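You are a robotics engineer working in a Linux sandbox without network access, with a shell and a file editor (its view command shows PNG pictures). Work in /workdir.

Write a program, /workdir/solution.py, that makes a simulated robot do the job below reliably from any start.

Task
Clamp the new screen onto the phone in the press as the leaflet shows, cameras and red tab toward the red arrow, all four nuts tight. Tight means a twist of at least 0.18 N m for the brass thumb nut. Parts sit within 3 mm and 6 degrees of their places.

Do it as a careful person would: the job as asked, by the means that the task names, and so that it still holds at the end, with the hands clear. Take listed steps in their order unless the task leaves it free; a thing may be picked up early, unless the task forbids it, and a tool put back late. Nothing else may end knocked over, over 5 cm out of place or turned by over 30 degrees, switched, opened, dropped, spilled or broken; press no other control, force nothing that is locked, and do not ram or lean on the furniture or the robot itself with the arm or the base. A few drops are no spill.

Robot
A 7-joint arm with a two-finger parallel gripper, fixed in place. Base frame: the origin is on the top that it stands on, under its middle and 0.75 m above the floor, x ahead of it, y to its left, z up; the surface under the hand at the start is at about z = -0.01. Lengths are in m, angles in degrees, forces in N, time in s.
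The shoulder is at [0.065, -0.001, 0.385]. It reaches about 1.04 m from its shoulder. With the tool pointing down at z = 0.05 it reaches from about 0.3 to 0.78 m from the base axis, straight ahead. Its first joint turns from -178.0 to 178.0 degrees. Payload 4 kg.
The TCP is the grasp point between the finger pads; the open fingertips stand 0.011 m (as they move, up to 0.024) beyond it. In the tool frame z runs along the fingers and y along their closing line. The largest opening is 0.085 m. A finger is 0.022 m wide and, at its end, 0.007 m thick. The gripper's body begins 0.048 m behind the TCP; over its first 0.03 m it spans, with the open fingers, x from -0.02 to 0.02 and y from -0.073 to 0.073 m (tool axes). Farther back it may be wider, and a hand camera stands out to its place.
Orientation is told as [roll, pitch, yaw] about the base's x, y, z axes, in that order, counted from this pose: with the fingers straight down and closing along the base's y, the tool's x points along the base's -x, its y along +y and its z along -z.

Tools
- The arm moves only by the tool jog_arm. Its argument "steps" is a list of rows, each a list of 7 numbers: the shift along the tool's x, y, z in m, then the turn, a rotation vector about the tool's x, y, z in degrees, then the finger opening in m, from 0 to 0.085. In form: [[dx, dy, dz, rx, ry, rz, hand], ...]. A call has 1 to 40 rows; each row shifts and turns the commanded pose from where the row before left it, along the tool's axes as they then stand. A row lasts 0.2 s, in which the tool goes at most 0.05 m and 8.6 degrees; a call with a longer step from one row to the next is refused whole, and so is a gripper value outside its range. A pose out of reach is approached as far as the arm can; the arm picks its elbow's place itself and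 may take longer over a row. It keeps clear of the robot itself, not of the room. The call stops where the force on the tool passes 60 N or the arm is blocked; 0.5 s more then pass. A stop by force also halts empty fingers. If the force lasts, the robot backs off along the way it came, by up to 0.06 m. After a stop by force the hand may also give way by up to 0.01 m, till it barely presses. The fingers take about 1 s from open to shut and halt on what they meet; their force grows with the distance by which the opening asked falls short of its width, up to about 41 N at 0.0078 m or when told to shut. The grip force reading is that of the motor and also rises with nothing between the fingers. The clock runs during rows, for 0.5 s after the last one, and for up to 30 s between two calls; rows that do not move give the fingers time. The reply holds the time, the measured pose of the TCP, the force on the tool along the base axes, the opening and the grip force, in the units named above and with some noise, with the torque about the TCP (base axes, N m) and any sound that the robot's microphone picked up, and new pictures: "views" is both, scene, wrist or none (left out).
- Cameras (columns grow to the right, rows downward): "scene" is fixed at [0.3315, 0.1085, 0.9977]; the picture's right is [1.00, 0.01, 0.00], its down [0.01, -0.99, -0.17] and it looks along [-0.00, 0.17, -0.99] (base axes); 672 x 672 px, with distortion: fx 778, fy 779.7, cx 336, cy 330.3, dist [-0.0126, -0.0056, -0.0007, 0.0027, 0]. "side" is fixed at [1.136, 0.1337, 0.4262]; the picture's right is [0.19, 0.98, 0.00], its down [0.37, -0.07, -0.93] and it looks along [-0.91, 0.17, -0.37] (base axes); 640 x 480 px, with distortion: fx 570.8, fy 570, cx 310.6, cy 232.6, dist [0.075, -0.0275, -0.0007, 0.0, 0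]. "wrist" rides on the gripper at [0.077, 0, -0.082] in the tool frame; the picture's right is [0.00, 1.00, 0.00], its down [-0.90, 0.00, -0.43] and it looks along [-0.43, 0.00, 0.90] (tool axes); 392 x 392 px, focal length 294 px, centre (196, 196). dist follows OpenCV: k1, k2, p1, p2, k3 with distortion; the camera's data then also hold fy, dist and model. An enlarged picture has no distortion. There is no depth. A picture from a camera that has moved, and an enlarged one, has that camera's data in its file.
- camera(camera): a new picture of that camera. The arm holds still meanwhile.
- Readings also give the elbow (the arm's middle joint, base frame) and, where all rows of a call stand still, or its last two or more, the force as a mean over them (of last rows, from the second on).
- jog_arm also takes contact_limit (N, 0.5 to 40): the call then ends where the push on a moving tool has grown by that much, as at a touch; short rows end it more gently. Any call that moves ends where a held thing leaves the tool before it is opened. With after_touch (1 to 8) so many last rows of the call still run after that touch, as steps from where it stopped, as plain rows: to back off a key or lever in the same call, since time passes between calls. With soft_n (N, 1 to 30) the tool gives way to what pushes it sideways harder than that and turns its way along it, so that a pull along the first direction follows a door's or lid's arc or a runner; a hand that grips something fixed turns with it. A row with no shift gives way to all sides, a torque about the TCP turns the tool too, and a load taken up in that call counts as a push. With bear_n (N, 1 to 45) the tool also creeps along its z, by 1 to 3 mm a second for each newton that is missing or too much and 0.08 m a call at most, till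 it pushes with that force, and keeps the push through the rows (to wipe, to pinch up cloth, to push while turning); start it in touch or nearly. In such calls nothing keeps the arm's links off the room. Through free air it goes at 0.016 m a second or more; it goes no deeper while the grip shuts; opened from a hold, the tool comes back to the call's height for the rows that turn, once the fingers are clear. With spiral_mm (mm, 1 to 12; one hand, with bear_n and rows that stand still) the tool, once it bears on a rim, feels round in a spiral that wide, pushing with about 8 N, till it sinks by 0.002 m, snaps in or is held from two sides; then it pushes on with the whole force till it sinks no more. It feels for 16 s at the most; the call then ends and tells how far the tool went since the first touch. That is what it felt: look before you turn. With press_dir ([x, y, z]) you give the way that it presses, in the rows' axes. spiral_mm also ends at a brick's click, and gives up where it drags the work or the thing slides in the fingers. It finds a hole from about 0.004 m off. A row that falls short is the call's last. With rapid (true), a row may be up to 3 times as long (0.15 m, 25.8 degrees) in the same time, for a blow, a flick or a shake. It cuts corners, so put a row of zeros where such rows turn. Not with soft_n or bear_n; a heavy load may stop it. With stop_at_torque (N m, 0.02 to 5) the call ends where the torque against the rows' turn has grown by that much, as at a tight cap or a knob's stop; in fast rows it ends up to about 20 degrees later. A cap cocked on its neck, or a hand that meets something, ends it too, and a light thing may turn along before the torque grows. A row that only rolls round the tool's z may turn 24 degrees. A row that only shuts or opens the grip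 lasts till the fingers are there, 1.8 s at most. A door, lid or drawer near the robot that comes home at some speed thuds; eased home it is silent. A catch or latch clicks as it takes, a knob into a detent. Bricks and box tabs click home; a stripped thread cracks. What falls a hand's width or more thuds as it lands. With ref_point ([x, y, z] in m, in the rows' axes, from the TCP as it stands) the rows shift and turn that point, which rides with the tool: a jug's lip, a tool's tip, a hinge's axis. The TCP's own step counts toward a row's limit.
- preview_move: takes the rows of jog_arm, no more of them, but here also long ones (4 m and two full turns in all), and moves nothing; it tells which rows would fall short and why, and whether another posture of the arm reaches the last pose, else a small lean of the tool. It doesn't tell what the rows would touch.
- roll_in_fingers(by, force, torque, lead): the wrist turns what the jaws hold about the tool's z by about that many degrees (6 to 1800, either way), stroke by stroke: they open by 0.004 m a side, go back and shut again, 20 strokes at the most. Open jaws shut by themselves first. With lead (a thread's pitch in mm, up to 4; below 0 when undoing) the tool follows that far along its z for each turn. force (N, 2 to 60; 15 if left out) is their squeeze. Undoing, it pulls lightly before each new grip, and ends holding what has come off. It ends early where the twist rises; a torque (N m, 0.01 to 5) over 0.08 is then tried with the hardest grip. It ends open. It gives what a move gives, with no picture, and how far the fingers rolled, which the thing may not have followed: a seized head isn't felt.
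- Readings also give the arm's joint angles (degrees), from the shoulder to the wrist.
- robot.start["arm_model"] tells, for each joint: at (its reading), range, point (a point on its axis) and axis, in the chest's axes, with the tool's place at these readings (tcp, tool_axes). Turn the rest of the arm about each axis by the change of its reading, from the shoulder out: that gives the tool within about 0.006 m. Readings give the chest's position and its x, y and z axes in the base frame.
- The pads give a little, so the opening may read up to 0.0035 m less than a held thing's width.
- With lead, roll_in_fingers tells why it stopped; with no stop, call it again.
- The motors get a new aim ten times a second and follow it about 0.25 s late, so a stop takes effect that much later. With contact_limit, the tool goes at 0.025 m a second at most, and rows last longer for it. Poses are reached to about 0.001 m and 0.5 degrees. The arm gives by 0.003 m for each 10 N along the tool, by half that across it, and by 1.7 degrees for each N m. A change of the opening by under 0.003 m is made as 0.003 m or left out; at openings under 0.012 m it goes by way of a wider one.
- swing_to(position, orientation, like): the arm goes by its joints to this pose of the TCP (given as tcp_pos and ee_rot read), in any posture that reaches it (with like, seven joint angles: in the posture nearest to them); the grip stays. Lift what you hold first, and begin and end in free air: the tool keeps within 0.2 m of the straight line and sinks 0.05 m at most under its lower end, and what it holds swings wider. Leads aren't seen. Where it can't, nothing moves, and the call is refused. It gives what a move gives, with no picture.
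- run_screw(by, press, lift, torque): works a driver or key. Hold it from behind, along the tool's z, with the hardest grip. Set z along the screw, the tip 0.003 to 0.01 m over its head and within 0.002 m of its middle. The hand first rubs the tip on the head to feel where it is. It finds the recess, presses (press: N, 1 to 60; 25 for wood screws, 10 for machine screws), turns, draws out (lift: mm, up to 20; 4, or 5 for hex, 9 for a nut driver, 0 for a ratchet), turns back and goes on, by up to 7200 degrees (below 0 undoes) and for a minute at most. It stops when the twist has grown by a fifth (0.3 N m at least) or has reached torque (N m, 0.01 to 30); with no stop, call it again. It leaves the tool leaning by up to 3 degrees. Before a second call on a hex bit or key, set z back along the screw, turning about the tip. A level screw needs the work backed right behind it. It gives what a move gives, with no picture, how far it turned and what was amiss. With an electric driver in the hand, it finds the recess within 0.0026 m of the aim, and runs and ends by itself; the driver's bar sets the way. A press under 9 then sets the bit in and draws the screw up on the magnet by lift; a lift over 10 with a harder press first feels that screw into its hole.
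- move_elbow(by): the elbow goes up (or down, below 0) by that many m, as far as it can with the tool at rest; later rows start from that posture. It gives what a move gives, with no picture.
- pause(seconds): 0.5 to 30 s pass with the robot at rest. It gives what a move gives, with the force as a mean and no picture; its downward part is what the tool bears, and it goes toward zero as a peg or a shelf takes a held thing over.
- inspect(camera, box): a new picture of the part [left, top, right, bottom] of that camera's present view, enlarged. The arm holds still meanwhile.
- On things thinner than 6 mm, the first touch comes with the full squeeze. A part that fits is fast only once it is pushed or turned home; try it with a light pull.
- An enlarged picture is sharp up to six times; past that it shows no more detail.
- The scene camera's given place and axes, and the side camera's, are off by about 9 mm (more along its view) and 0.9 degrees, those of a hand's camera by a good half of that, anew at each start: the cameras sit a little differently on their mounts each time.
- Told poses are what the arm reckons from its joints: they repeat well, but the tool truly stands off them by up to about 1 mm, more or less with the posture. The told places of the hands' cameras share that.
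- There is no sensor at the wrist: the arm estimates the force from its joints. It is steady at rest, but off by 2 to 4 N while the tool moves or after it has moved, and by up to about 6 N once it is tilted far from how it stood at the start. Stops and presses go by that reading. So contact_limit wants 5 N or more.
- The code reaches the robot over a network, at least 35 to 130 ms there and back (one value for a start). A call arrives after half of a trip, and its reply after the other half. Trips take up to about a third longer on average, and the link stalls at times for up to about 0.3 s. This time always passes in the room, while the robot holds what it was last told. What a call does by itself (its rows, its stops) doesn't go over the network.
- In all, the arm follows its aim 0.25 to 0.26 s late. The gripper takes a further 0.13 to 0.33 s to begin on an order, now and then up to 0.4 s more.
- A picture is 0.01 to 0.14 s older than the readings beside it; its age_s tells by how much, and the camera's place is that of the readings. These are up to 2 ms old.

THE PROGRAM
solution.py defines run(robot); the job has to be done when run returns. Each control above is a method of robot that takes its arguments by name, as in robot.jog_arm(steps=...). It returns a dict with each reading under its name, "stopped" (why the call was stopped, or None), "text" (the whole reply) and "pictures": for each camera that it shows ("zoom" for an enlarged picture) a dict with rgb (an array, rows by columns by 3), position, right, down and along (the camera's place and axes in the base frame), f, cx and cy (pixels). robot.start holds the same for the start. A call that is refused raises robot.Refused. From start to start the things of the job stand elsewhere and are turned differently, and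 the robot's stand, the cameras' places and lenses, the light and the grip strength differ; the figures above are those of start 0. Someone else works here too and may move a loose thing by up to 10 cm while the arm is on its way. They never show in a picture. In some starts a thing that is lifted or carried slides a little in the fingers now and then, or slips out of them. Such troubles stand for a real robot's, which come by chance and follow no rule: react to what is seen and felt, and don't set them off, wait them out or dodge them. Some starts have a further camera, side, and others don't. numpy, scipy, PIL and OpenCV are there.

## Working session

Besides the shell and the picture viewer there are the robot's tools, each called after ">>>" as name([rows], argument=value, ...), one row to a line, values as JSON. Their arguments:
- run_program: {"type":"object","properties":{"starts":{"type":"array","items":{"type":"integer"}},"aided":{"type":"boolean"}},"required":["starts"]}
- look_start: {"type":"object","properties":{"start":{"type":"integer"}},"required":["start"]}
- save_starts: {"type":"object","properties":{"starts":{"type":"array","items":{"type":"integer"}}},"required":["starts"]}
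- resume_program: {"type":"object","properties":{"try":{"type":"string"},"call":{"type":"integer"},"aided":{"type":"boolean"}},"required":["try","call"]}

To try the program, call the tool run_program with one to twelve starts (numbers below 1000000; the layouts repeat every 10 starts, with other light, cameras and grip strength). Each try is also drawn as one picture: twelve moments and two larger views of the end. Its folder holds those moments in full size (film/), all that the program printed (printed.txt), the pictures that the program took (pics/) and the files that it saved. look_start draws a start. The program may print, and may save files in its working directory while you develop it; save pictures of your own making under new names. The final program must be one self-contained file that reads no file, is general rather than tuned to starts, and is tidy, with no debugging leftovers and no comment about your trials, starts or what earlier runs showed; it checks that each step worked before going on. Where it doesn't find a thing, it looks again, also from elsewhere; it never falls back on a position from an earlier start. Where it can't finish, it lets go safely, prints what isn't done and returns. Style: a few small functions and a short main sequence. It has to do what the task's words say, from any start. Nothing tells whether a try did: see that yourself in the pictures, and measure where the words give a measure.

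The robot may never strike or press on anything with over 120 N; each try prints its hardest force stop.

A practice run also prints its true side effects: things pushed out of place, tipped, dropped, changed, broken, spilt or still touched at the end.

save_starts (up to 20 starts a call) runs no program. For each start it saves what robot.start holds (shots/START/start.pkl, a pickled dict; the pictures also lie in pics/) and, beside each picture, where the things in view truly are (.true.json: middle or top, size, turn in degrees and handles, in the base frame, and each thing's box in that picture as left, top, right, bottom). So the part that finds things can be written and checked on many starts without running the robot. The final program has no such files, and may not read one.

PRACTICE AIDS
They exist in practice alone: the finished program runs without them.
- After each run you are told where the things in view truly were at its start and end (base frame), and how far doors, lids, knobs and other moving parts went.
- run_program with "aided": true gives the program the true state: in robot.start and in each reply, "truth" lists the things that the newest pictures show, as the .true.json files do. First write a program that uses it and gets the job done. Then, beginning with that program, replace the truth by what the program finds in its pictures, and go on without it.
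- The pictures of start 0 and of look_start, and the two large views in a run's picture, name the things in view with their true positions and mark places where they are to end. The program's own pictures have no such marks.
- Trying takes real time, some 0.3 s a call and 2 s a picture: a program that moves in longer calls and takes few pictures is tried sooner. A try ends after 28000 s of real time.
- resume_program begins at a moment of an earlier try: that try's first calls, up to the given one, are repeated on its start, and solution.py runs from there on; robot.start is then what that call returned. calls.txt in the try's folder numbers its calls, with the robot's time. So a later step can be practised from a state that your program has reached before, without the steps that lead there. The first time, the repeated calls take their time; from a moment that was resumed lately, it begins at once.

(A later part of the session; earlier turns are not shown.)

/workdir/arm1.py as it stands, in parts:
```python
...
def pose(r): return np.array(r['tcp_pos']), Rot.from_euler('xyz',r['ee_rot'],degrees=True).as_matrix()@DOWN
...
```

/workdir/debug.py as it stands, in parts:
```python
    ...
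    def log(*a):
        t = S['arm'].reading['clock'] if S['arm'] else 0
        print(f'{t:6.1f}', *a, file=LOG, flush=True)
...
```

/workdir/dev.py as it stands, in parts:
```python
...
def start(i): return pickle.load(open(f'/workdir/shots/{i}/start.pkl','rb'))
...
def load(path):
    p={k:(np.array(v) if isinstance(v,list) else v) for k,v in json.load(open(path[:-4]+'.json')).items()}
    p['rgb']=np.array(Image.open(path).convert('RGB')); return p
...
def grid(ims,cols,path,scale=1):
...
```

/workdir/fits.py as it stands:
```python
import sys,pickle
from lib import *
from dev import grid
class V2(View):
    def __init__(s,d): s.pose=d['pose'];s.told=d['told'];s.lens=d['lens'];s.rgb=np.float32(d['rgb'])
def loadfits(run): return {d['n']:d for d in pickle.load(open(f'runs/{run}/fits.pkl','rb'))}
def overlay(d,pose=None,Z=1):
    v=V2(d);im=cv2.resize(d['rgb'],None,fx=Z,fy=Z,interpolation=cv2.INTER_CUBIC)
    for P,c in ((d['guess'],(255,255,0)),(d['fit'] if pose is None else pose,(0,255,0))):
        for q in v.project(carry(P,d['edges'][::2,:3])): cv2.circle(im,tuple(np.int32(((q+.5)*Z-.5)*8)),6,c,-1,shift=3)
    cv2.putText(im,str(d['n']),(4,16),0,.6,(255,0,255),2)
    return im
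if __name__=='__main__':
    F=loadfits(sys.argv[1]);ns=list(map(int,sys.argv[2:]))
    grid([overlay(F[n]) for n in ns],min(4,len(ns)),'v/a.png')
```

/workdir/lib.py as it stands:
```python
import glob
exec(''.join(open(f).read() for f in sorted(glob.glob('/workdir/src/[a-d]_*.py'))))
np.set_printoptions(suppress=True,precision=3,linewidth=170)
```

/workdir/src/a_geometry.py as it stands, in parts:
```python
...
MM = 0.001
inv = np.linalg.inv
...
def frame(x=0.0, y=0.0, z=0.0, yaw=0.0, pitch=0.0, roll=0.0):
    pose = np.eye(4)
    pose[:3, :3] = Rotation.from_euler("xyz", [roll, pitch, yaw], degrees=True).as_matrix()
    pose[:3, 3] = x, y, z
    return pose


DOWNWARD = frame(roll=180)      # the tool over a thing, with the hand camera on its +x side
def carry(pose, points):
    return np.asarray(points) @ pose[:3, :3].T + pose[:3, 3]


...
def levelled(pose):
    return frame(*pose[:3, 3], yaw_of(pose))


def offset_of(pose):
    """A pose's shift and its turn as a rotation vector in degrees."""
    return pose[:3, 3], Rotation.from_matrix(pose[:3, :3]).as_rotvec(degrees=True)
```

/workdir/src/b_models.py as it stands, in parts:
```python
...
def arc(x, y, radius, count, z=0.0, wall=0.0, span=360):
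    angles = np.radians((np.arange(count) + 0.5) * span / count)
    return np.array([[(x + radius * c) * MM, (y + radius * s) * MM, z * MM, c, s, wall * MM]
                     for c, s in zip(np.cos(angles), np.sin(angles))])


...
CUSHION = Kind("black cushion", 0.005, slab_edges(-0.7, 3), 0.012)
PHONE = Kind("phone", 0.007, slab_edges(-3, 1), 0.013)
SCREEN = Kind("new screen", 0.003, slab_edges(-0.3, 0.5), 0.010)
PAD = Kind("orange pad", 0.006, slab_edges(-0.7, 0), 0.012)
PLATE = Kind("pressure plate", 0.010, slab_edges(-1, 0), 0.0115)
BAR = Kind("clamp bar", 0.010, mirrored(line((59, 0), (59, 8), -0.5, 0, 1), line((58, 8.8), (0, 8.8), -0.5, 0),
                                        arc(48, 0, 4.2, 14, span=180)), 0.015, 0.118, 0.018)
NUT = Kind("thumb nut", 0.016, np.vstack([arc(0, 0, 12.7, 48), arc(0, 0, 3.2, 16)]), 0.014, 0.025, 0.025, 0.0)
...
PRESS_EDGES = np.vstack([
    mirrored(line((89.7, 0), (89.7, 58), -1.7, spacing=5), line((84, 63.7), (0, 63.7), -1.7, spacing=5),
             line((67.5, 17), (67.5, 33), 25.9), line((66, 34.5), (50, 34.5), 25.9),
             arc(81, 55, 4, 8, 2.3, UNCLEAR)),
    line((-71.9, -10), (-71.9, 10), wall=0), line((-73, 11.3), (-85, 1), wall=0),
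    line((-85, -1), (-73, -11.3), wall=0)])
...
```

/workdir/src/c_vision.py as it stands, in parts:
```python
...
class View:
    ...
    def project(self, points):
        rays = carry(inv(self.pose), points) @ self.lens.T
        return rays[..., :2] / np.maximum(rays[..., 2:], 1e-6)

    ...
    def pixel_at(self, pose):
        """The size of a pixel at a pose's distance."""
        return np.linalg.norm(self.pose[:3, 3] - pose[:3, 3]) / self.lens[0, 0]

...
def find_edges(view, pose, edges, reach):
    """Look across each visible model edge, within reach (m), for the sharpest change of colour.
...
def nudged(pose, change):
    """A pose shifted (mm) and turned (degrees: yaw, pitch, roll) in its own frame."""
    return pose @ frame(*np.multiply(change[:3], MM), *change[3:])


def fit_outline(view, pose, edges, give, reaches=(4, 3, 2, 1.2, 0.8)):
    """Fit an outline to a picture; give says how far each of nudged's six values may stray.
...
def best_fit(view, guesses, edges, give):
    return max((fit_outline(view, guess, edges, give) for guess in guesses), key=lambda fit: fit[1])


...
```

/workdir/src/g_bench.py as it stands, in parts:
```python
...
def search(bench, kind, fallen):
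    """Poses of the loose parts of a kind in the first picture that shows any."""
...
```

View /workdir/v/a.png

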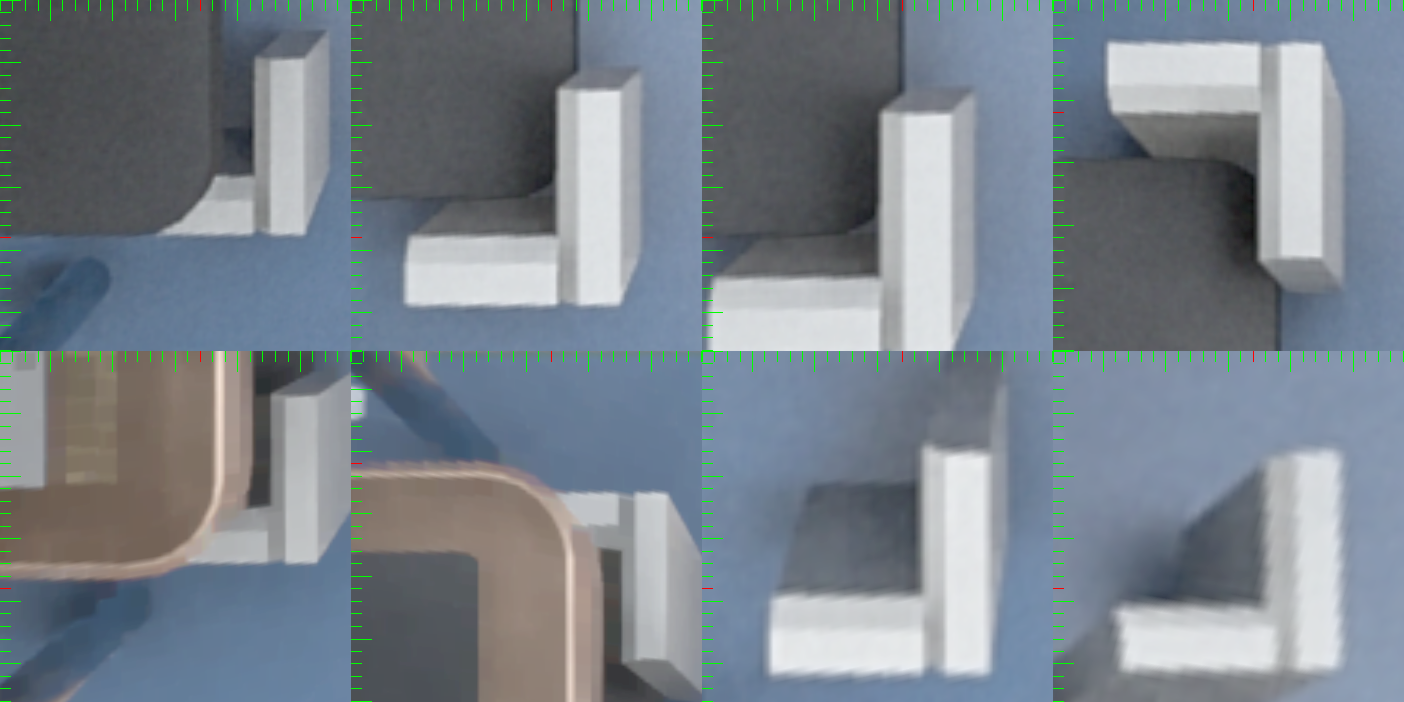

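```bash
cd /workdir; cat > t22.py <<'EOF'
from fits import *
import re
np.set_printoptions(precision=2)
num=r'\s*(-?[\d.]+)'
def mvpose(line):
    m=re.search(r'\((.*?),(.*?),(.*?) y(.*?) t(.*?)\) \w+ \['+num*3+r'\s*\] \['+num*3,line)
    v=list(map(float,m.groups()))
    P=frame(*np.array(v[:3])*MM,v[3])@DOWNWARD
    E=np.eye(4);E[:3,3]=np.array(v[5:8])*MM;E[:3,:3]=Rotation.from_rotvec(v[8:11],degrees=True).as_matrix()
    return P@E,v[4]
if __name__=='__main__':
  for s in (10,11,13,15,16,18):
    run=f'017_start{s}';F=loadfits(run);out=[]
    for line in open(f'runs/{run}/log.txt'):
        if ' mv ' in line: last=line
        m=re.search(r'fit (\d+) ',line)
        if m and int(m[1]) in F:
            P,t=mvpose(last)
            if t<0.1: a,b=offset_of(inv(P)@F[int(m[1])]['told']);out.append([*a*1e3,*b])
    out=np.array(out);print(s,len(out),np.median(out,0),1.48*np.median(abs(out-np.median(out,0)),0))
EOF
python3 t22.py
```

```text
10 53 [ 76.97   0.4  -81.33 -20.01 -20.01  88.34] [0.33 0.35 0.2  0.05 0.04 0.04]
11 36 [ 76.87  -0.52 -81.44 -19.9  -20.05  88.36] [0.26 0.25 0.2  0.04 0.07 0.03]
13 48 [ 76.45   0.36 -81.38 -19.95 -20.03  88.46] [0.23 0.2  0.2  0.03 0.04 0.04]
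15 20 [ 76.66  -0.31 -81.49 -19.94 -19.94  88.51] [0.15 0.12 0.2  0.05 0.05 0.03]
16 28 [ 77.29  -0.49 -81.4  -19.96 -20.03  88.45] [0.15 0.3  0.15 0.05 0.03 0.03]
18 21 [ 77.    -0.52 -81.37 -19.98 -19.9   88.39] [0.26 0.09 0.2  0.03 0.05 0.05]
```

```bash
cd /workdir; cat > held.py <<'EOF'
from t22 import *
KINDS={k.name:k for k in (CUSHION,PHONE,SCREEN,PAD,PLATE,BAR,NUT)}
def cases(runs):
    out=[]
    for run in runs:
        F=loadfits(run);state=None
        for line in open(f'runs/{run}/log.txt'):
            if ' mv ' in line: last=line
            m=re.search(r'PICKED (.*?) \(.*hold \['+num*3+r'\s*\] \['+num*3,line)
            if m:
                v=list(map(float,m.groups()[1:]));H=np.eye(4);H[:3,3]=np.array(v[:3])*MM;H[:3,:3]=Rotation.from_rotvec(v[3:],degrees=True).as_matrix()
                state=(KINDS[m[1]],H@inv(DOWNWARD))
            if '!!' in line: state=None
            m=re.search(r'fit (\d+) ',line)
            if m and state and int(m[1]) in F:
                P,t=mvpose(last)
                if t<0.1: out.append(dict(run=run,kind=state[0],hold=state[1],tool=P,d=F[int(m[1])]))
                state=None
    return out
if __name__=='__main__':
    C=cases([f'017_start{s}' for s in range(10,20)]);pickle.dump([{**c,'kind':c['kind'].name} for c in C],open('v/held.pkl','wb'))
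    ims=[]
    for k,n in ((PAD,3),(SCREEN,2),(BAR,2),(NUT,1)):
        ims+=[overlay(c['d']) for c in C if c['kind'] is k][:n]
    grid(ims,4,'v/a.png');print(len(C))
EOF
python3 held.py
```

```text
66
```

View /workdir/v/a.png

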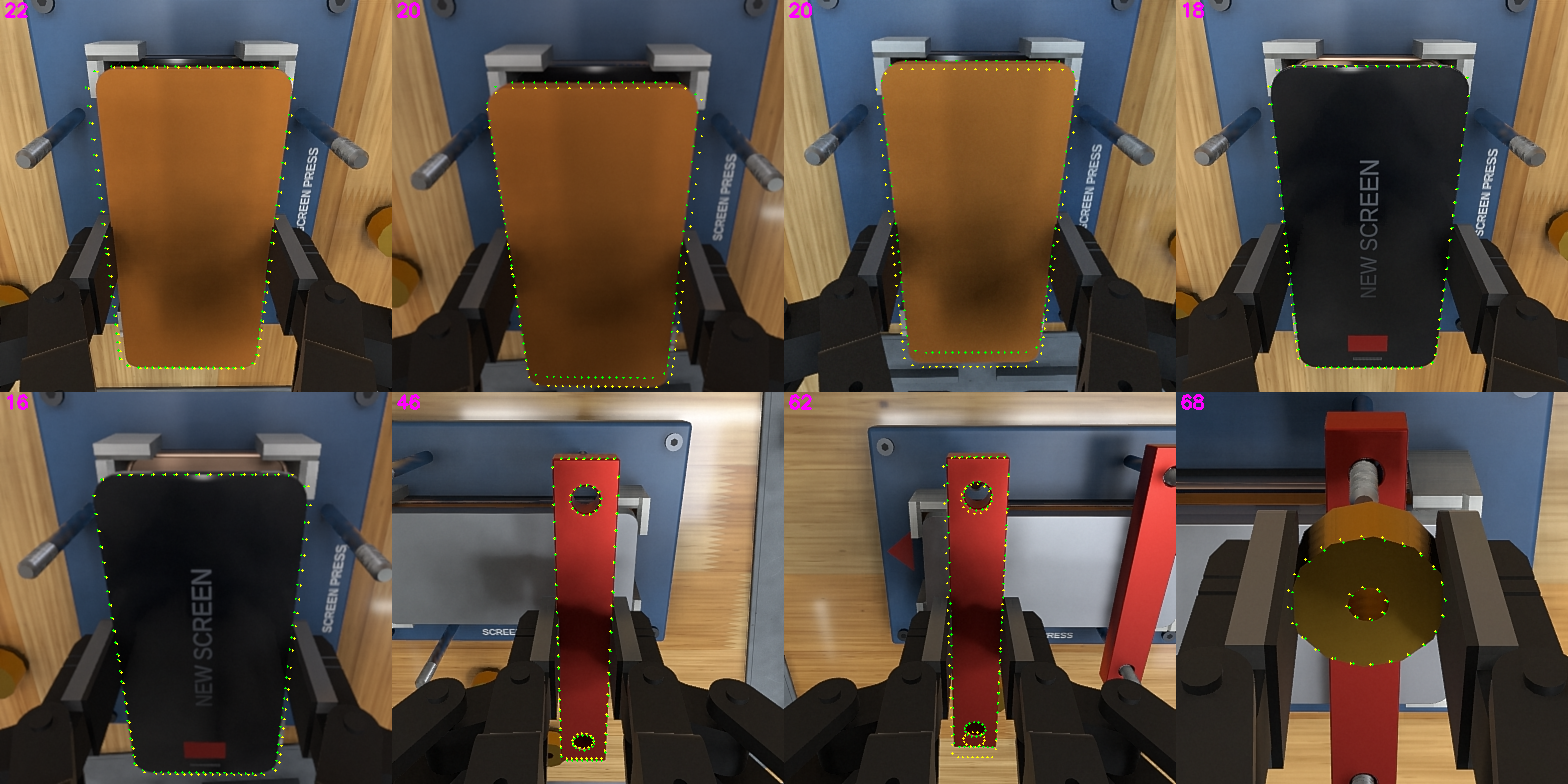

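```bash
cd /workdir; cat > t23.py <<'EOF'
from held import *
import sys,time
np.set_printoptions(precision=1)
C=pickle.load(open('v/held.pkl','rb'))
def raw(c):
    # original picture (the phone's stored one is filtered)
    import glob,json
    from dev import load
    for f in sorted(glob.glob(f"runs/{c['run']}/pics/*zoom.json")):
        j=json.load(open(f))
        if np.abs(np.array(j['position'])-c['d']['told'][:3,3]).max()<1e-5 and abs(j['cx']-c['d']['lens'][0,2])<.01:
            v=V2(c['d']);v.rgb=np.float32(load(f[:-5]+'.png')['rgb']);return v
def smooth(v,pose,mode,w=2):
    v=copy.copy(v);size=int(w*MM/v.pixel_at(pose))|1;k=np.ones((size,size))
    for m in mode: v.rgb=cv2.morphologyEx(v.rgb,cv2.MORPH_OPEN if m=='o' else cv2.MORPH_CLOSE,k)
    return v
def measure(v,pose,edges,give=[3,.7,5,.3,3,.02]):
    return best_fit(v,[pose@frame(z=z*MM,pitch=p) for z in (0,-4,-8) for p in (0,-6,6)],edges,give)
def show(c,r): a,b=offset_of(inv(c['tool']@c['hold'])@r[0]);s=np.sign(c['hold'][0,0]*-1*-1);return f"[{a[0]*1e3:5.1f}{a[1]*1e3:5.1f}{a[2]*1e3:5.1f}|{b[1]:5.1f}{b[2]:5.1f}|{r[1]:.2f}]"
if __name__=='__main__':
  for c in C:
    k=KINDS[c['kind']];pose=c['tool']@c['hold']
    if k not in (PHONE,CUSHION,PAD): continue
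    v=raw(c)
    if v is None: continue
    if k is PHONE: rs=[measure(smooth(v,pose,m),pose,k.edges) for m in ('c','oc','co','')]
    elif k is PAD: rs=[measure(v,pose,k.edges*[sx,sy,1,1,1,1]) for sx,sy in ((1,1),(1,.96),(1.01,.96),(1.02,.96))]
    else: rs=[measure(v,pose,k.edges)]
    print(c['run'][-2:],k.name[:5],int(np.sign(c['hold'][0,0])),*[show(c,r) for r in rs],flush=True)
EOF
python3 t23.py
```

```text
10 black 1 [  0.1 -0.3  0.1|  0.1 -0.0|0.87]
10 phone 1 [ -0.0 -0.1  0.3|  0.5 -0.1|0.78] [  0.8 -0.6 -4.1|  2.4  0.6|0.76] [  1.4  0.1  1.6|  0.2  0.2|0.82] [ -0.9 -0.4 -1.1|  1.2  0.3|0.87]
10 orang 1 [ -0.4 -0.2 -3.0|  2.3 -0.3|0.80] [  0.1 -0.4 -0.4|  0.2  0.1|0.88] [ -0.5 -0.4 -0.7| -0.3  0.1|0.90] [ -1.1 -0.4 -1.0| -0.8  0.1|0.98]
11 black 1 [ -1.4  0.8 -3.9| -0.5  0.0|0.80]
11 phone 1 [ -0.8  1.1 -0.8|  1.1 -0.4|0.91] [  2.1  1.0  1.3| -1.7 -0.5|0.82] [ -0.1  1.4  0.5|  0.1 -0.0|0.89] [ -0.8  1.2 -1.1|  1.3 -0.5|0.86]
11 orang 1 [  0.6  0.7 -1.3|  2.0 -0.3|0.75] [  1.5  0.2  1.2|  0.1  0.0|0.94] [  0.9  0.2  1.0| -0.3  0.0|0.97] [  0.3  0.2  0.9| -0.5  0.0|0.96]
12 black 1 [  0.3 -0.4  0.1|  0.2 -0.1|0.85]
12 phone 1 [ -0.3  0.5 -1.0|  0.1 -0.5|0.86] [  1.6 -0.8 -2.5|  0.2 -0.2|0.81] [  1.8  0.3 -0.0|  0.5 -0.1|0.74] [ -0.6  0.6 -2.3|  1.0 -0.6|0.91]
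12 orang 1 [  1.6 -0.3 -3.0|  2.6 -0.6|0.77] [  2.1 -0.6 -0.5|  0.6 -0.0|0.87] [  1.5 -0.6 -0.8|  0.1 -0.1|0.90] [  0.9 -0.6 -1.1| -0.4 -0.1|0.90]
13 black 1 [ -0.5 -0.1 -0.4| -0.0 -0.1|0.85]
13 phone 1 [  0.2  0.5  0.5|  1.2 -0.4|0.92] [ -1.2 -0.9 -0.3|  0.9 -0.2|0.78] [  1.7  0.5  1.3| -1.4 -0.2|0.79] [ -0.5  0.6  0.2|  1.0 -0.5|0.91]
13 orang -1 [ -1.7 -0.3 -1.9| -2.0 -0.5|0.77] [ -2.1  0.2  0.6|  0.0 -0.0|0.91] [ -1.5  0.2  0.4|  0.5 -0.0|0.96] [ -0.9  0.2  0.1|  1.0 -0.1|0.97]
14 black 1 [ -0.8  1.1 -0.2|  0.1  0.1|0.79]
14 phone 1 [ -0.7  1.3  0.6|  2.2 -0.1|0.91] [  1.2  0.1 -1.3|  0.4 -0.2|0.84] [  1.6  1.3  2.4| -0.1 -0.1|0.84] [ -0.9  1.1 -0.5|  1.1  0.2|0.90]
14 phone 1 [ -0.5  0.6 -1.5|  0.1 -0.1|0.86] [  1.7  0.3  0.1| -0.1  0.2|0.89] [  1.8  0.3  0.5| -0.4  0.2|0.82] [ -0.8  0.6 -2.4|  0.8 -0.2|0.93]
15 black 1 [ -0.1 -0.2  0.3| -0.0  0.0|0.86]
15 phone 1 [ -0.2  0.6 -0.1|  1.1 -0.3|0.88] [  0.9  0.0  2.5| -0.7  0.0|0.74] [  0.1  0.5  0.8| -2.1 -0.2|0.73] [ -0.9  0.7 -0.4|  1.0 -0.5|0.86]
16 black 1 [  0.2  0.2 -0.1|  0.0 -0.1|0.87]
16 black 1 [ -0.0  0.1 -0.0|  0.1 -0.0|0.87]
16 phone 1 [ -0.3  0.5  0.1|  0.8 -0.4|0.87] [  2.1  0.2  2.7| -0.3 -0.2|0.87] [  1.7  0.5  1.3|  0.8  0.1|0.84] [ -1.2  0.4 -0.7|  0.9 -0.6|0.90]
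16 phone 1 [ -1.0  0.4 -0.8| -0.1 -0.6|0.84] [  2.1  0.2  2.0| -1.1 -0.1|0.82] [  1.8  0.4  1.0| -0.3  0.1|0.79] [ -1.3 -0.2 -1.2| -0.1  0.1|0.84]
17 black -1 [  0.2  0.2 -0.4|  0.0  0.0|0.85]
17 phone 1 [ -0.8 -0.4 -0.1|  0.2 -0.3|0.88] [  1.7 -0.5  2.1| -0.4  0.1|0.82] [  1.5 -0.4  1.6|  0.1  0.1|0.80] [ -1.1 -0.4 -1.3|  1.0 -0.4|0.89]
17 orang -1 [ -0.5  0.1 -2.8| -2.5 -0.4|0.79] [ -1.2  0.5 -0.2| -0.5  0.2|0.87] [ -0.6  0.5 -0.5|  0.0  0.2|0.86] [ -0.0  0.5 -0.7|  0.5  0.2|0.88]
18 black -1 [  0.1  0.1 -0.0| -0.0  0.0|0.82]
19 black 1 [  0.1  0.1  0.7| -0.0  0.0|0.82]
19 phone 1 [ -1.4  0.7 -0.1|  0.6 -0.4|0.87] [  0.6 -0.7 -1.3|  0.3 -0.3|0.88] [  1.0  0.8  1.3|  0.8  0.1|0.83] [ -1.6  0.4 -1.8| -0.5 -0.3|0.93]
```

```bash
cd /workdir; cat > t24.py <<'EOF'
from t23 import *
def plan(v,pose,hx=70,hy=36,step=0.1*MM):
    im=np.uint8(np.nan_to_num(v.plan(pose,hx*MM,hy*MM,step)[0]).clip(0,255))
    im=np.uint8(255*(im/255)**0.7)
    for x in range(-hx,hx+1):
        u=int(round((x+hx)*MM/step));cv2.line(im,(u,0),(u,8 if x%5 else 16 if x%10 else 28),(0,255,0) if abs(x)!=62 and x else (255,0,0),1)
    for y in range(-hy,hy+1):
        u=int(round((y+hy)*MM/step));cv2.line(im,(0,u),(8 if y%5 else 16 if y%10 else 28,u),(0,255,0) if abs(y)!=29 and y else (255,0,0),1)
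    return im
if __name__=='__main__':
    c=[c for c in C if c['kind']=='phone' and c['run'].endswith('13')][0]
    F=loadfits(c['run']);n=c['d']['n']
    ims=[plan(raw(c),c['tool']@c['hold']),plan(raw(dict(run=c['run'],d=F[n-1])),F[n-1]['fit'])]
    grid(ims,1,'v/a.png')
EOF
python3 t24.py
```

```text
(no output)
```

View /workdir/v/a.png

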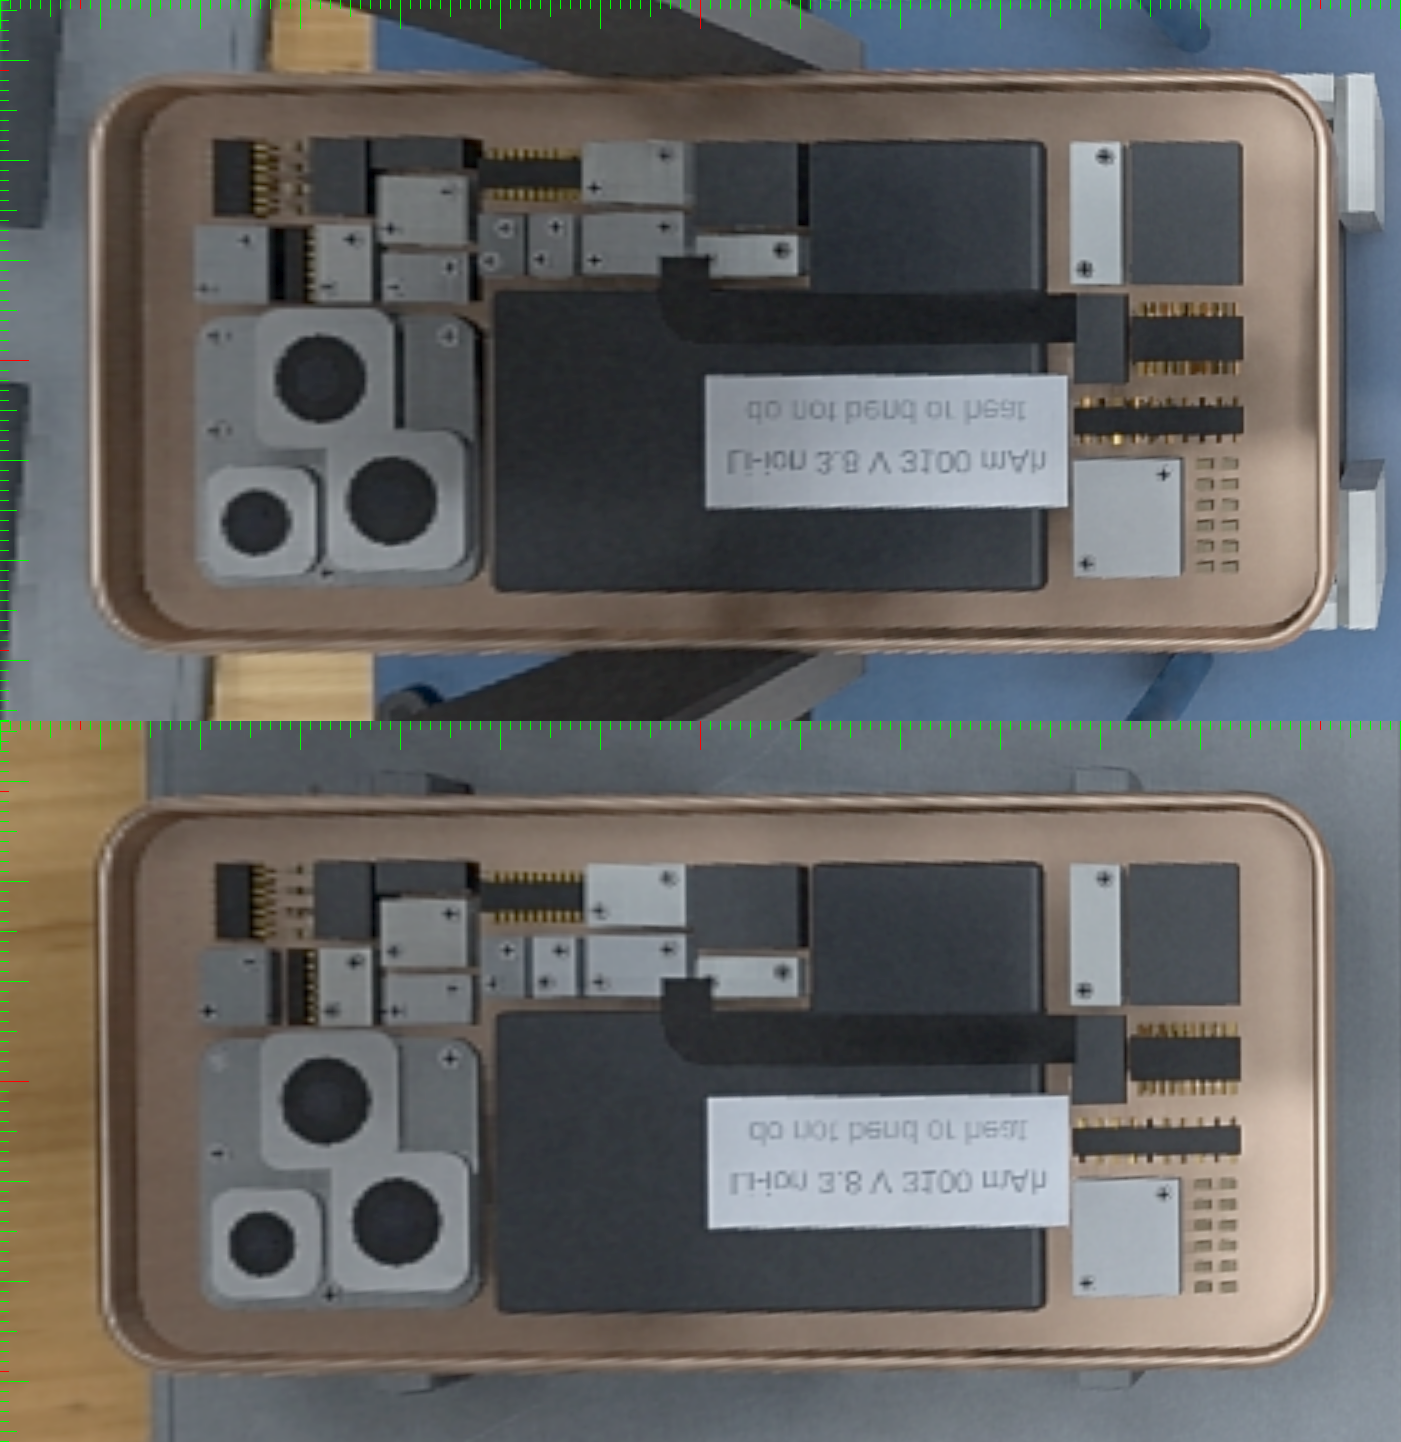

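```bash
cd /workdir; cat > t25.py <<'EOF'
from t24 import *
D=[]
for s in range(10,20):
    run=f'017_start{s}';F=loadfits(run);log=open(f'runs/{run}/log.txt').read()
    x,y,z,yaw=map(float,re.search(r'PRESS \((.*?),(.*?),(.*?) y(.*?) ',log).groups());press=frame(x*MM,y*MM,z*MM,yaw)
    lastfit=None;first=True
    for line in log.split('\n'):
        m=re.search(r'fit (\d+) ',line)
        if m: lastfit=int(m[1])
        if 'PICKED phone' in line and first:
            first=False;v=raw(dict(run=run,d=F[lastfit]));p=levelled(F[lastfit]['fit']);p[2,3]=press[2,3]+0.001
            D.append(dict(s=s,what='pick',v=v,pose=p))
        if 'INPLACE phone' in line and 'NOT' not in line:
            v=raw(dict(run=run,d=F[lastfit]));p=fit_outline(v,press,PRESS_EDGES,[5,5,.01,3,.01,.01],(2,1.2,0.8))[0]
            D.append(dict(s=s,what='seat',v=v,pose=p@frame(z=0.0123)))
for c in C:
    if c['kind']=='phone': D.append(dict(s=int(c['run'][-2:]),what='held',v=raw(c),pose=c['tool']@c['hold']))
pickle.dump([{**d,'v':dict(pose=d['v'].pose,told=d['v'].told,lens=d['v'].lens,rgb=d['v'].rgb)} for d in D],open('v/phone.pkl','wb'))
grid([np.uint8(np.nan_to_num(d['v'].plan(d['pose'],.066,.032,.4*MM)[0])) for d in D if d['what']!='held'],4,'v/a.png')
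print([(d['s'],d['what']) for d in D])
EOF
python3 t25.py
```

```text
[(10, 'pick'), (10, 'seat'), (11, 'pick'), (11, 'seat'), (12, 'pick'), (12, 'seat'), (13, 'pick'), (13, 'seat'), (14, 'pick'), (14, 'seat'), (15, 'pick'), (16, 'pick'), (17, 'pick'), (17, 'seat'), (18, 'pick'), (19, 'pick'), (10, 'held'), (11, 'held'), (12, 'held'), (13, 'held'), (14, 'held'), (14, 'held'), (15, 'held'), (16, 'held'), (16, 'held'), (17, 'held'), (19, 'held')]
```

View /workdir/v/a.png

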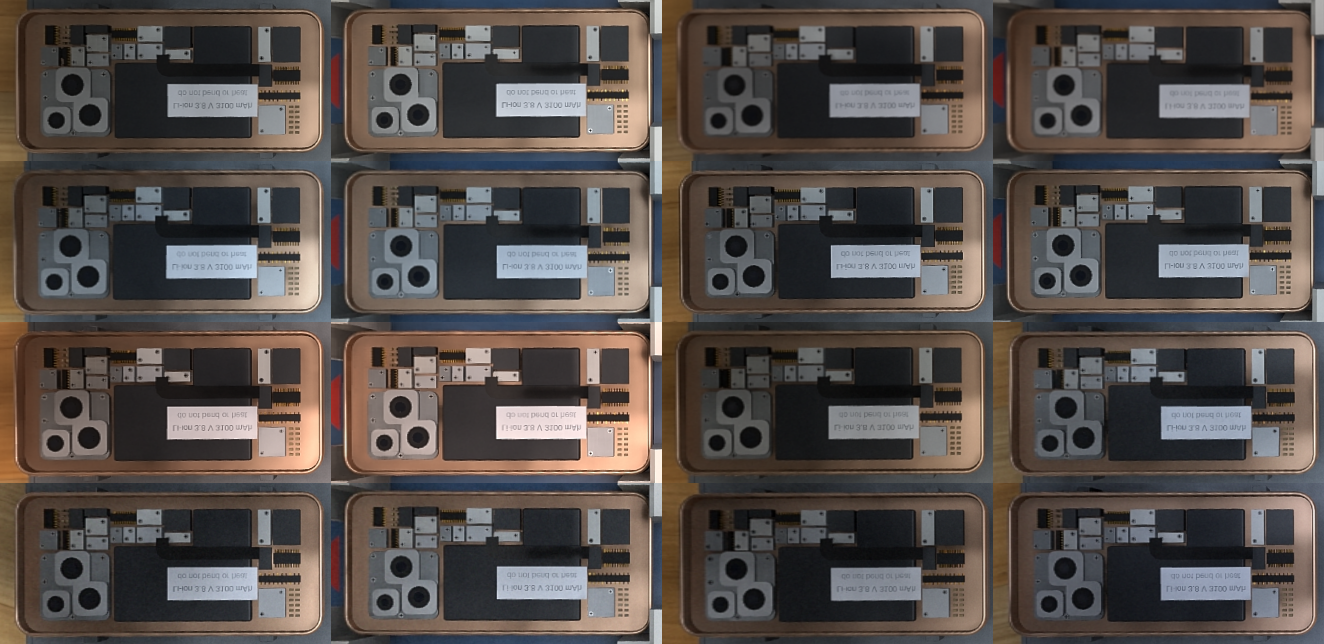

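```bash
cd /workdir; cat > t26.py <<'EOF'
from fits import *
np.set_printoptions(precision=2)
D=pickle.load(open('v/phone.pkl','rb'))
for d in D:
    d['v']=V2(d['v'])
    if d['what']!='seat': d['pose']=d['pose']@frame(x=0.0016)
def model(p):
    lx0,lx1,ly0,ly1,lz, by0,by1,bz, cx,cz, *L=p
    E=[line((lx0,ly1-.8),(lx0,ly0+.8),lz,0,1.5),line((lx0+1,ly0),(lx1-5,ly0),lz,0,2.5),line((lx1-5,ly1),(lx0+1,ly1),lz,0,2.5),
       line((30,by1),(-19,by1),bz,0,2.5),line((12,by0),(31,by0),bz,0,2.5),line((cx,-21),(cx,-9),cz,0,1)]
    E+=[arc(*L[3*k:3*k+3],14,L[9]) for k in range(3)]
    return np.vstack(E)
p=np.array([-1,35.3,1.5,14.7,-1, -21.8,23,-1.5, 52.6,-2, -39,2,4.5,-32,14,4.5,-45.5,16.3,3.4,-1])
line0=line
def line(a,b,z,w,sp):
    n={1.5:8,1:12}.get(sp,12);a=np.array(a,float);b=np.array(b,float);d=(b-a)/np.hypot(*(b-a))
    return np.array([[*(a+(b-a)*(k+.5)/n)*MM,z*MM,d[1],-d[0],0] for k in range(n)])
G={'seat':[.35,.35,.3,.3,.1,.1],'pick':[3,1,.3,1,.1,.1],'held':[3,1,2,1,.15,.15]}
ch=np.zeros((len(D),6))
for reach in (2,1.2,.8,.6):
    obs=[]
    for d,c in zip(D,ch):
        E=model(p);pts,nor,found,con=find_edges(d['v'],nudged(d['pose'],c),E,reach*MM)
        assert len(pts)==len(E);obs.append((nor,found,d['v'].pixel_at(d['pose'])/MM))
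    def res(x,raw=False):
        E=model(x[:len(p)]);out=[];pr=[]
        for d,c,(nor,found,px) in zip(D,x[len(p):].reshape(-1,6),obs):
            m=np.sum((d['v'].project(carry(nudged(d['pose'],c),E[:,:3]))-found)*nor,1)*px
            out.append(m if raw else m/0.4/(1+(m/0.4)**2)**.3);pr.append(c/G[d['what']])
        return np.array(out) if raw else np.concatenate(out+pr)
    x=least_squares(res,np.r_[p,ch.ravel()],max_nfev=8).x;p=x[:len(p)];ch=x[len(p):].reshape(-1,6)
    R=res(x,True);print(reach,p,np.median(abs(R)))
print(np.array([np.median(abs(b)) for b in np.split(R,np.cumsum([8,12,12,12,12,12,14,14]),1)]))
for d,c in zip(D,ch): print(d['s'],d['what'],c)
EOF
time python3 t26.py
```

```text
2 [  0.03  33.     1.45  14.59  -0.03 -22.03  23.29  -1.08  52.89  -2.65 -38.48   1.72   4.34 -31.46  13.88   4.34 -44.97  16.     3.21  -0.48] 0.03550283268343067
1.2 [  0.07 -67.73   1.47  14.6    0.05 -22.02  23.29  -1.07  52.91  -2.45 -38.42   1.72   4.39 -31.39  13.88   4.38 -44.9   16.01   3.26  -0.38] 0.03042685329862517Traceback (most recent call last):
  File "/workdir/t26.py", line 24, in <module>
    assert len(pts)==len(E);obs.append((nor,found,d['v'].pixel_at(d['pose'])/MM))
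           ^^^^^^^^^^^^^^^^
AssertionError

real	0m6.577s
user	0m9.537s
sys	0m0.106s
```

```bash
cd /workdir; sed -i 's/lx1-5/30/g' t26.py; sed -i 's/return np.array(out) if raw else np.concatenate(out+pr)/return np.array(out) if raw else np.concatenate(out+pr+[[x[1]-35]])/' t26.py; time python3 t26.py
```

```text
2 [  0.03  35.     1.45  14.6   -0.03 -22.03  23.29  -1.09  52.89  -2.64 -38.48   1.72   4.34 -31.45  13.88   4.34 -44.97  16.     3.21  -0.47] 0.03575531323116869
1.2 [  0.05  35.     1.46  14.59   0.02 -22.02  23.29  -1.06  52.91  -2.49 -38.43   1.72   4.39 -31.4   13.87   4.38 -44.91  16.     3.26  -0.39] 0.030299546707716576
0.8 [  0.05  35.     1.46  14.59   0.01 -22.02  23.29  -1.08  52.91  -2.51 -38.43   1.72   4.39 -31.4   13.87   4.38 -44.92  16.     3.26  -0.4 ] 0.03382600708002779
0.6 [  0.05  35.     1.46  14.59   0.01 -22.02  23.29  -1.08  52.91  -2.5  -38.43   1.72   4.39 -31.4   13.87   4.38 -44.91  16.     3.26  -0.4 ] 0.03390917575981099
[0.03 0.04 0.04 0.03 0.03 0.02 0.04 0.04 0.04]
10 pick [-0.89  0.02 -0.16 -0.01 -0.01 -0.  ]
10 seat [-0.25 -0.18 -0.1  -0.17 -0.01 -0.  ]
11 pick [-0.79  0.06 -0.03 -0.2   0.    0.  ]
11 seat [ 0.26  0.21 -0.16  0.05 -0.01 -0.  ]
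12 pick [-1.04  0.12  0.44 -0.06  0.04  0.01]
12 seat [0.13 0.1  0.06 0.01 0.01 0.  ]
13 pick [-0.69  0.04 -0.55 -0.33 -0.04 -0.01]
13 seat [ 0.01 -0.22 -0.08 -0.13 -0.01 -0.01]
14 pick [-0.85  0.17  0.28 -0.25  0.03  0.  ]
14 seat [-0.08  0.05  0.15 -0.08  0.01  0.  ]
15 pick [-1.1  -0.04  0.21 -0.31  0.01  0.01]
16 pick [-0.63  0.19 -0.04 -0.25 -0.   -0.  ]
17 pick [-0.84  0.13  0.14 -0.2   0.02  0.  ]
17 seat [ 0.17 -0.3   0.02  0.12  0.    0.  ]
18 pick [-0.43  0.31 -0.25 -0.32 -0.03 -0.01]
19 pick [-0.7   0.11  0.13 -0.23  0.02 -0.  ]
10 held [-0.83 -0.17 -0.12  0.01  0.04  0.01]
11 held [-0.98  0.57 -0.31 -0.13  0.04  0.01]
12 held [-0.45  0.35 -1.04 -0.14  0.01  0.  ]
13 held [-0.52 -0.01  0.86 -0.16  0.02 -0.01]
14 held [-0.76  1.19  0.06 -0.12  0.09  0.02]
14 held [-0.66  0.24 -1.95  0.16 -0.02 -0.02]
15 held [-1.16 -0.01  0.24 -0.19 -0.02  0.01]
16 held [-0.67  0.07  0.22 -0.21  0.02 -0.  ]
16 held [-0.8  -0.13 -0.53 -0.18 -0.2   0.01]
17 held [-0.81 -0.73 -0.2   0.08  0.03 -0.  ]
19 held [-1.26  0.25  0.23 -0.26  0.04 -0.  ]
real	0m9.662s
user	0m13.894s
sys	0m0.138s
```

```bash
cd /workdir; cat > lf.sh <<'EOF'
#!/bin/sh
# full compact log between two clock times: lf.sh run t0 t1 [width]
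sed -e 's/  */ /g' -e 's/\[ /[/g' -e 's/ \]/]/g' -e 's/the force on the tool changed by as much.*/touch/' -e 's/stopped in //' runs/$1/log.txt | awk -v a=$2 -v b=$3 '$1>=a && $1<=b' | cut -c1-${4:-150}
EOF
chmod +x lf.sh; ./lf.sh 017_start19 30 56 | grep mv | sed -E 's/\) (True|False) \[[^]]*\] \[[^]]*\]/) \1/' | cut -c1-90; ./lf.sh 017_start19 66 86 | sed -E 's/\) (True|False) \[[^]]*\] \[[^]]*\]/) \1/' | cut -c1-100;  ./lf.sh 017_start19 118 130 | sed -E 's/\) (True|False) \[[^]]*\] \[[^]]*\]/) \1/' | cut -c1-100 | head -12; python3 -c "
from dev import start
for j in start(19)['arm_model']['joints'] if 'joints' in start(19)['arm_model'] else [start(19)['arm_model']]: print(j)" | cut -c1-600
```

```text
 31.1 mv (421.1,-278.6,129.6 y-44.95 t0.00) True [-51 44 -21 103 24 36 -28] [-0.1 0.9 0.5]
 33.5 mv (281.1,-166.9,305.6 y-44.98 t0.00) True [-69 5 -34 122 3 52 -11] [1.3 0.1 0.1] 0.
 37.5 mv (319.7,-67.1,129.6 y-31.76 t0.01) True [-25 31 -14 139 37 12 -55] [0.5 0.1 0.3] 0
 39.0 mv (319.7,-67.1,54.9 y-31.76 t0.01) True [-9 46 7 140 40 -7 -57] [-0.4 0.5 1.5] 0.07
 40.3 mv (318.9,-67.3,38.4 y-31.81 t0.00) True [-7 49 10 140 39 -11 -56] [-0.1 1. 0.6] 0.0
 41.9 mv L (318.9,-67.3,19.0 y-31.81 t0.00) True [-5 54 12 139 37 -16 -55] [0.2 -0.2 0.5] 
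 42.8 mv (318.9,-67.3,22.4 y-31.81 t0.00) True [-5 53 11 139 37 -15 -55] [-0.4 0.2 0.5] 0.
 46.0 mv (318.7,-67.4,69.1 y-31.78 t0.07) True [-11 43 4 140 40 -4 -56] [1. 0.2 0.] 0.058 
 52.4 mv (264.3,-121.9,69.1 y-44.98 t0.00) True [-61 54 -42 145 -73 -34 58] [0.9 0.6 0.8] 
 54.7 mv (421.1,-278.5,69.1 y-44.98 t0.00) True [-66 61 -47 103 -116 -46 120] [0.6 0.2 0.9
 56.0 mv (421.6,-279.0,58.4 y-44.98 t0.06) True [-66 62 -46 103 -115 -45 119] [0.3 0.5 0.3
 67.0 mv L (420.9,-278.3,26.9 y-44.98 t0.06) False [-65 64 -44 103 -113 -43 118] [-0.4 0.3 1.4] 0.05
 67.0 INSERTED black cushion hold [-0.7 -0. 7.7] [-0. -0.1 -0.] at [-1.2 -0.3 7.1] [0. 0.5 -0.]
 68.2 grip 0.067 0.0676 0.0
 69.9 mv (420.8,-278.4,129.6 y-44.98 t0.07) True [-69 55 -53 102 -123 -52 125] [0. 0.2 0.1] 0.0676 
 77.6 mv (421.1,-278.6,129.6 y135.02 t0.00) True [-52 44 -21 103 -154 -37 -30] [0. 1.5 0.6] 0.0676 
 77.6 fit 9 (421.7,-279.0,20.3 y-45.01 t0.01) d [0.7 0.1 -0.3] [-0. 0. -0.] share 0.92
 77.6 INPLACE black cushion
 83.5 mv (281.1,-166.9,305.6 y-44.98 t0.00) True [-101 39 -99 121 -138 -71 118] [1.2 -0.1 0.4] 0.067
 83.5 fit 10 (270.8,-144.4,16.7 y-31.58 t0.00) d [0.8 0.1 0.1] [-0. 0. -1.6] share 0.89
 83.5 FOUND phone (270.8,-144.4,16.7 y-31.58 t0.00)
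 118.0 mv L (421.2,-280.1,32.4 y-44.98 t0.06) False [-62 60 -38 104 -118 -38 121] [2.3 0.8 1.1] 0.05
 118.0 INSERTED phone hold [-1.2 -0. 6.3] [-0. -0.1 -0.] at [0. -0.9 9.6] [-0.1 -0.4 0.1]
 119.0 grip 0.067 0.0668 0.1
 120.6 mv (421.3,-280.1,129.6 y-44.95 t0.19) True [-67 52 -47 102 -128 -48 128] [1. -0.1 -0.2] 0.066
 124.3 mv (421.1,-278.6,129.6 y-44.98 t0.00) True [-40 41 -4 104 -174 -34 168] [1. 0.6 0.4] 0.0668 
 124.3 fit 13 (420.3,-274.3,19.9 y-44.10 t0.00) d [-3.6 2.4 -7.7] [-0. 0. 0.9] share 0.73
 124.3 !! NOT IN PLACE phone
 124.3 no reach (514.5,-230.5,305.6 y-44.98 t0.00) 157
 124.3 no reach (351.9,-393.2,305.6 y-44.98 t0.00) -176
 124.3 no reach (281.1,-166.9,305.6 y-44.98 t0.00) 167
 124.3 no reach (535.1,-434.8,305.9 y-44.98 t12.00) 173
 124.3 no reach (523.3,-213.4,305.6 y-9.98 t0.00) -170
{'at': [-55.94, 32.42, 3.92, 83.23, -2.33, 64.47, -119.76], 'range': [[-175.0, 175.0], [-126.0, 126.0], [-175.0, 175.0], [2.0, 145.0], [-175.0, 175.0], [-117.0, 117.0], [-175.0, 175.0]], 'point': [[0.06, 0.0, -0.1283], [0.0555, -0.003, 0.0], [0.1134, -0.1, 0.1776], [0.1821, -0.1902, 0.355], [0.2808, -0.3502, 0.2648], [0.3284, -0.4331, 0.2191], [0.3285, -0.4329, 0.0516]], 'axis': [[0.0, 0.0, 1.0], [0.8285, 0.56, 0.0], [-0.3002, 0.4441, -0.8442], [0.8588, 0.5109, -0.0366], [-0.4475, 0.7832, 0.4316], [0.8683, 0.4961, 0.0], [0.0003, -0.0006, 1.0]], 'slides': [False, False, False, False, False, Fal
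```

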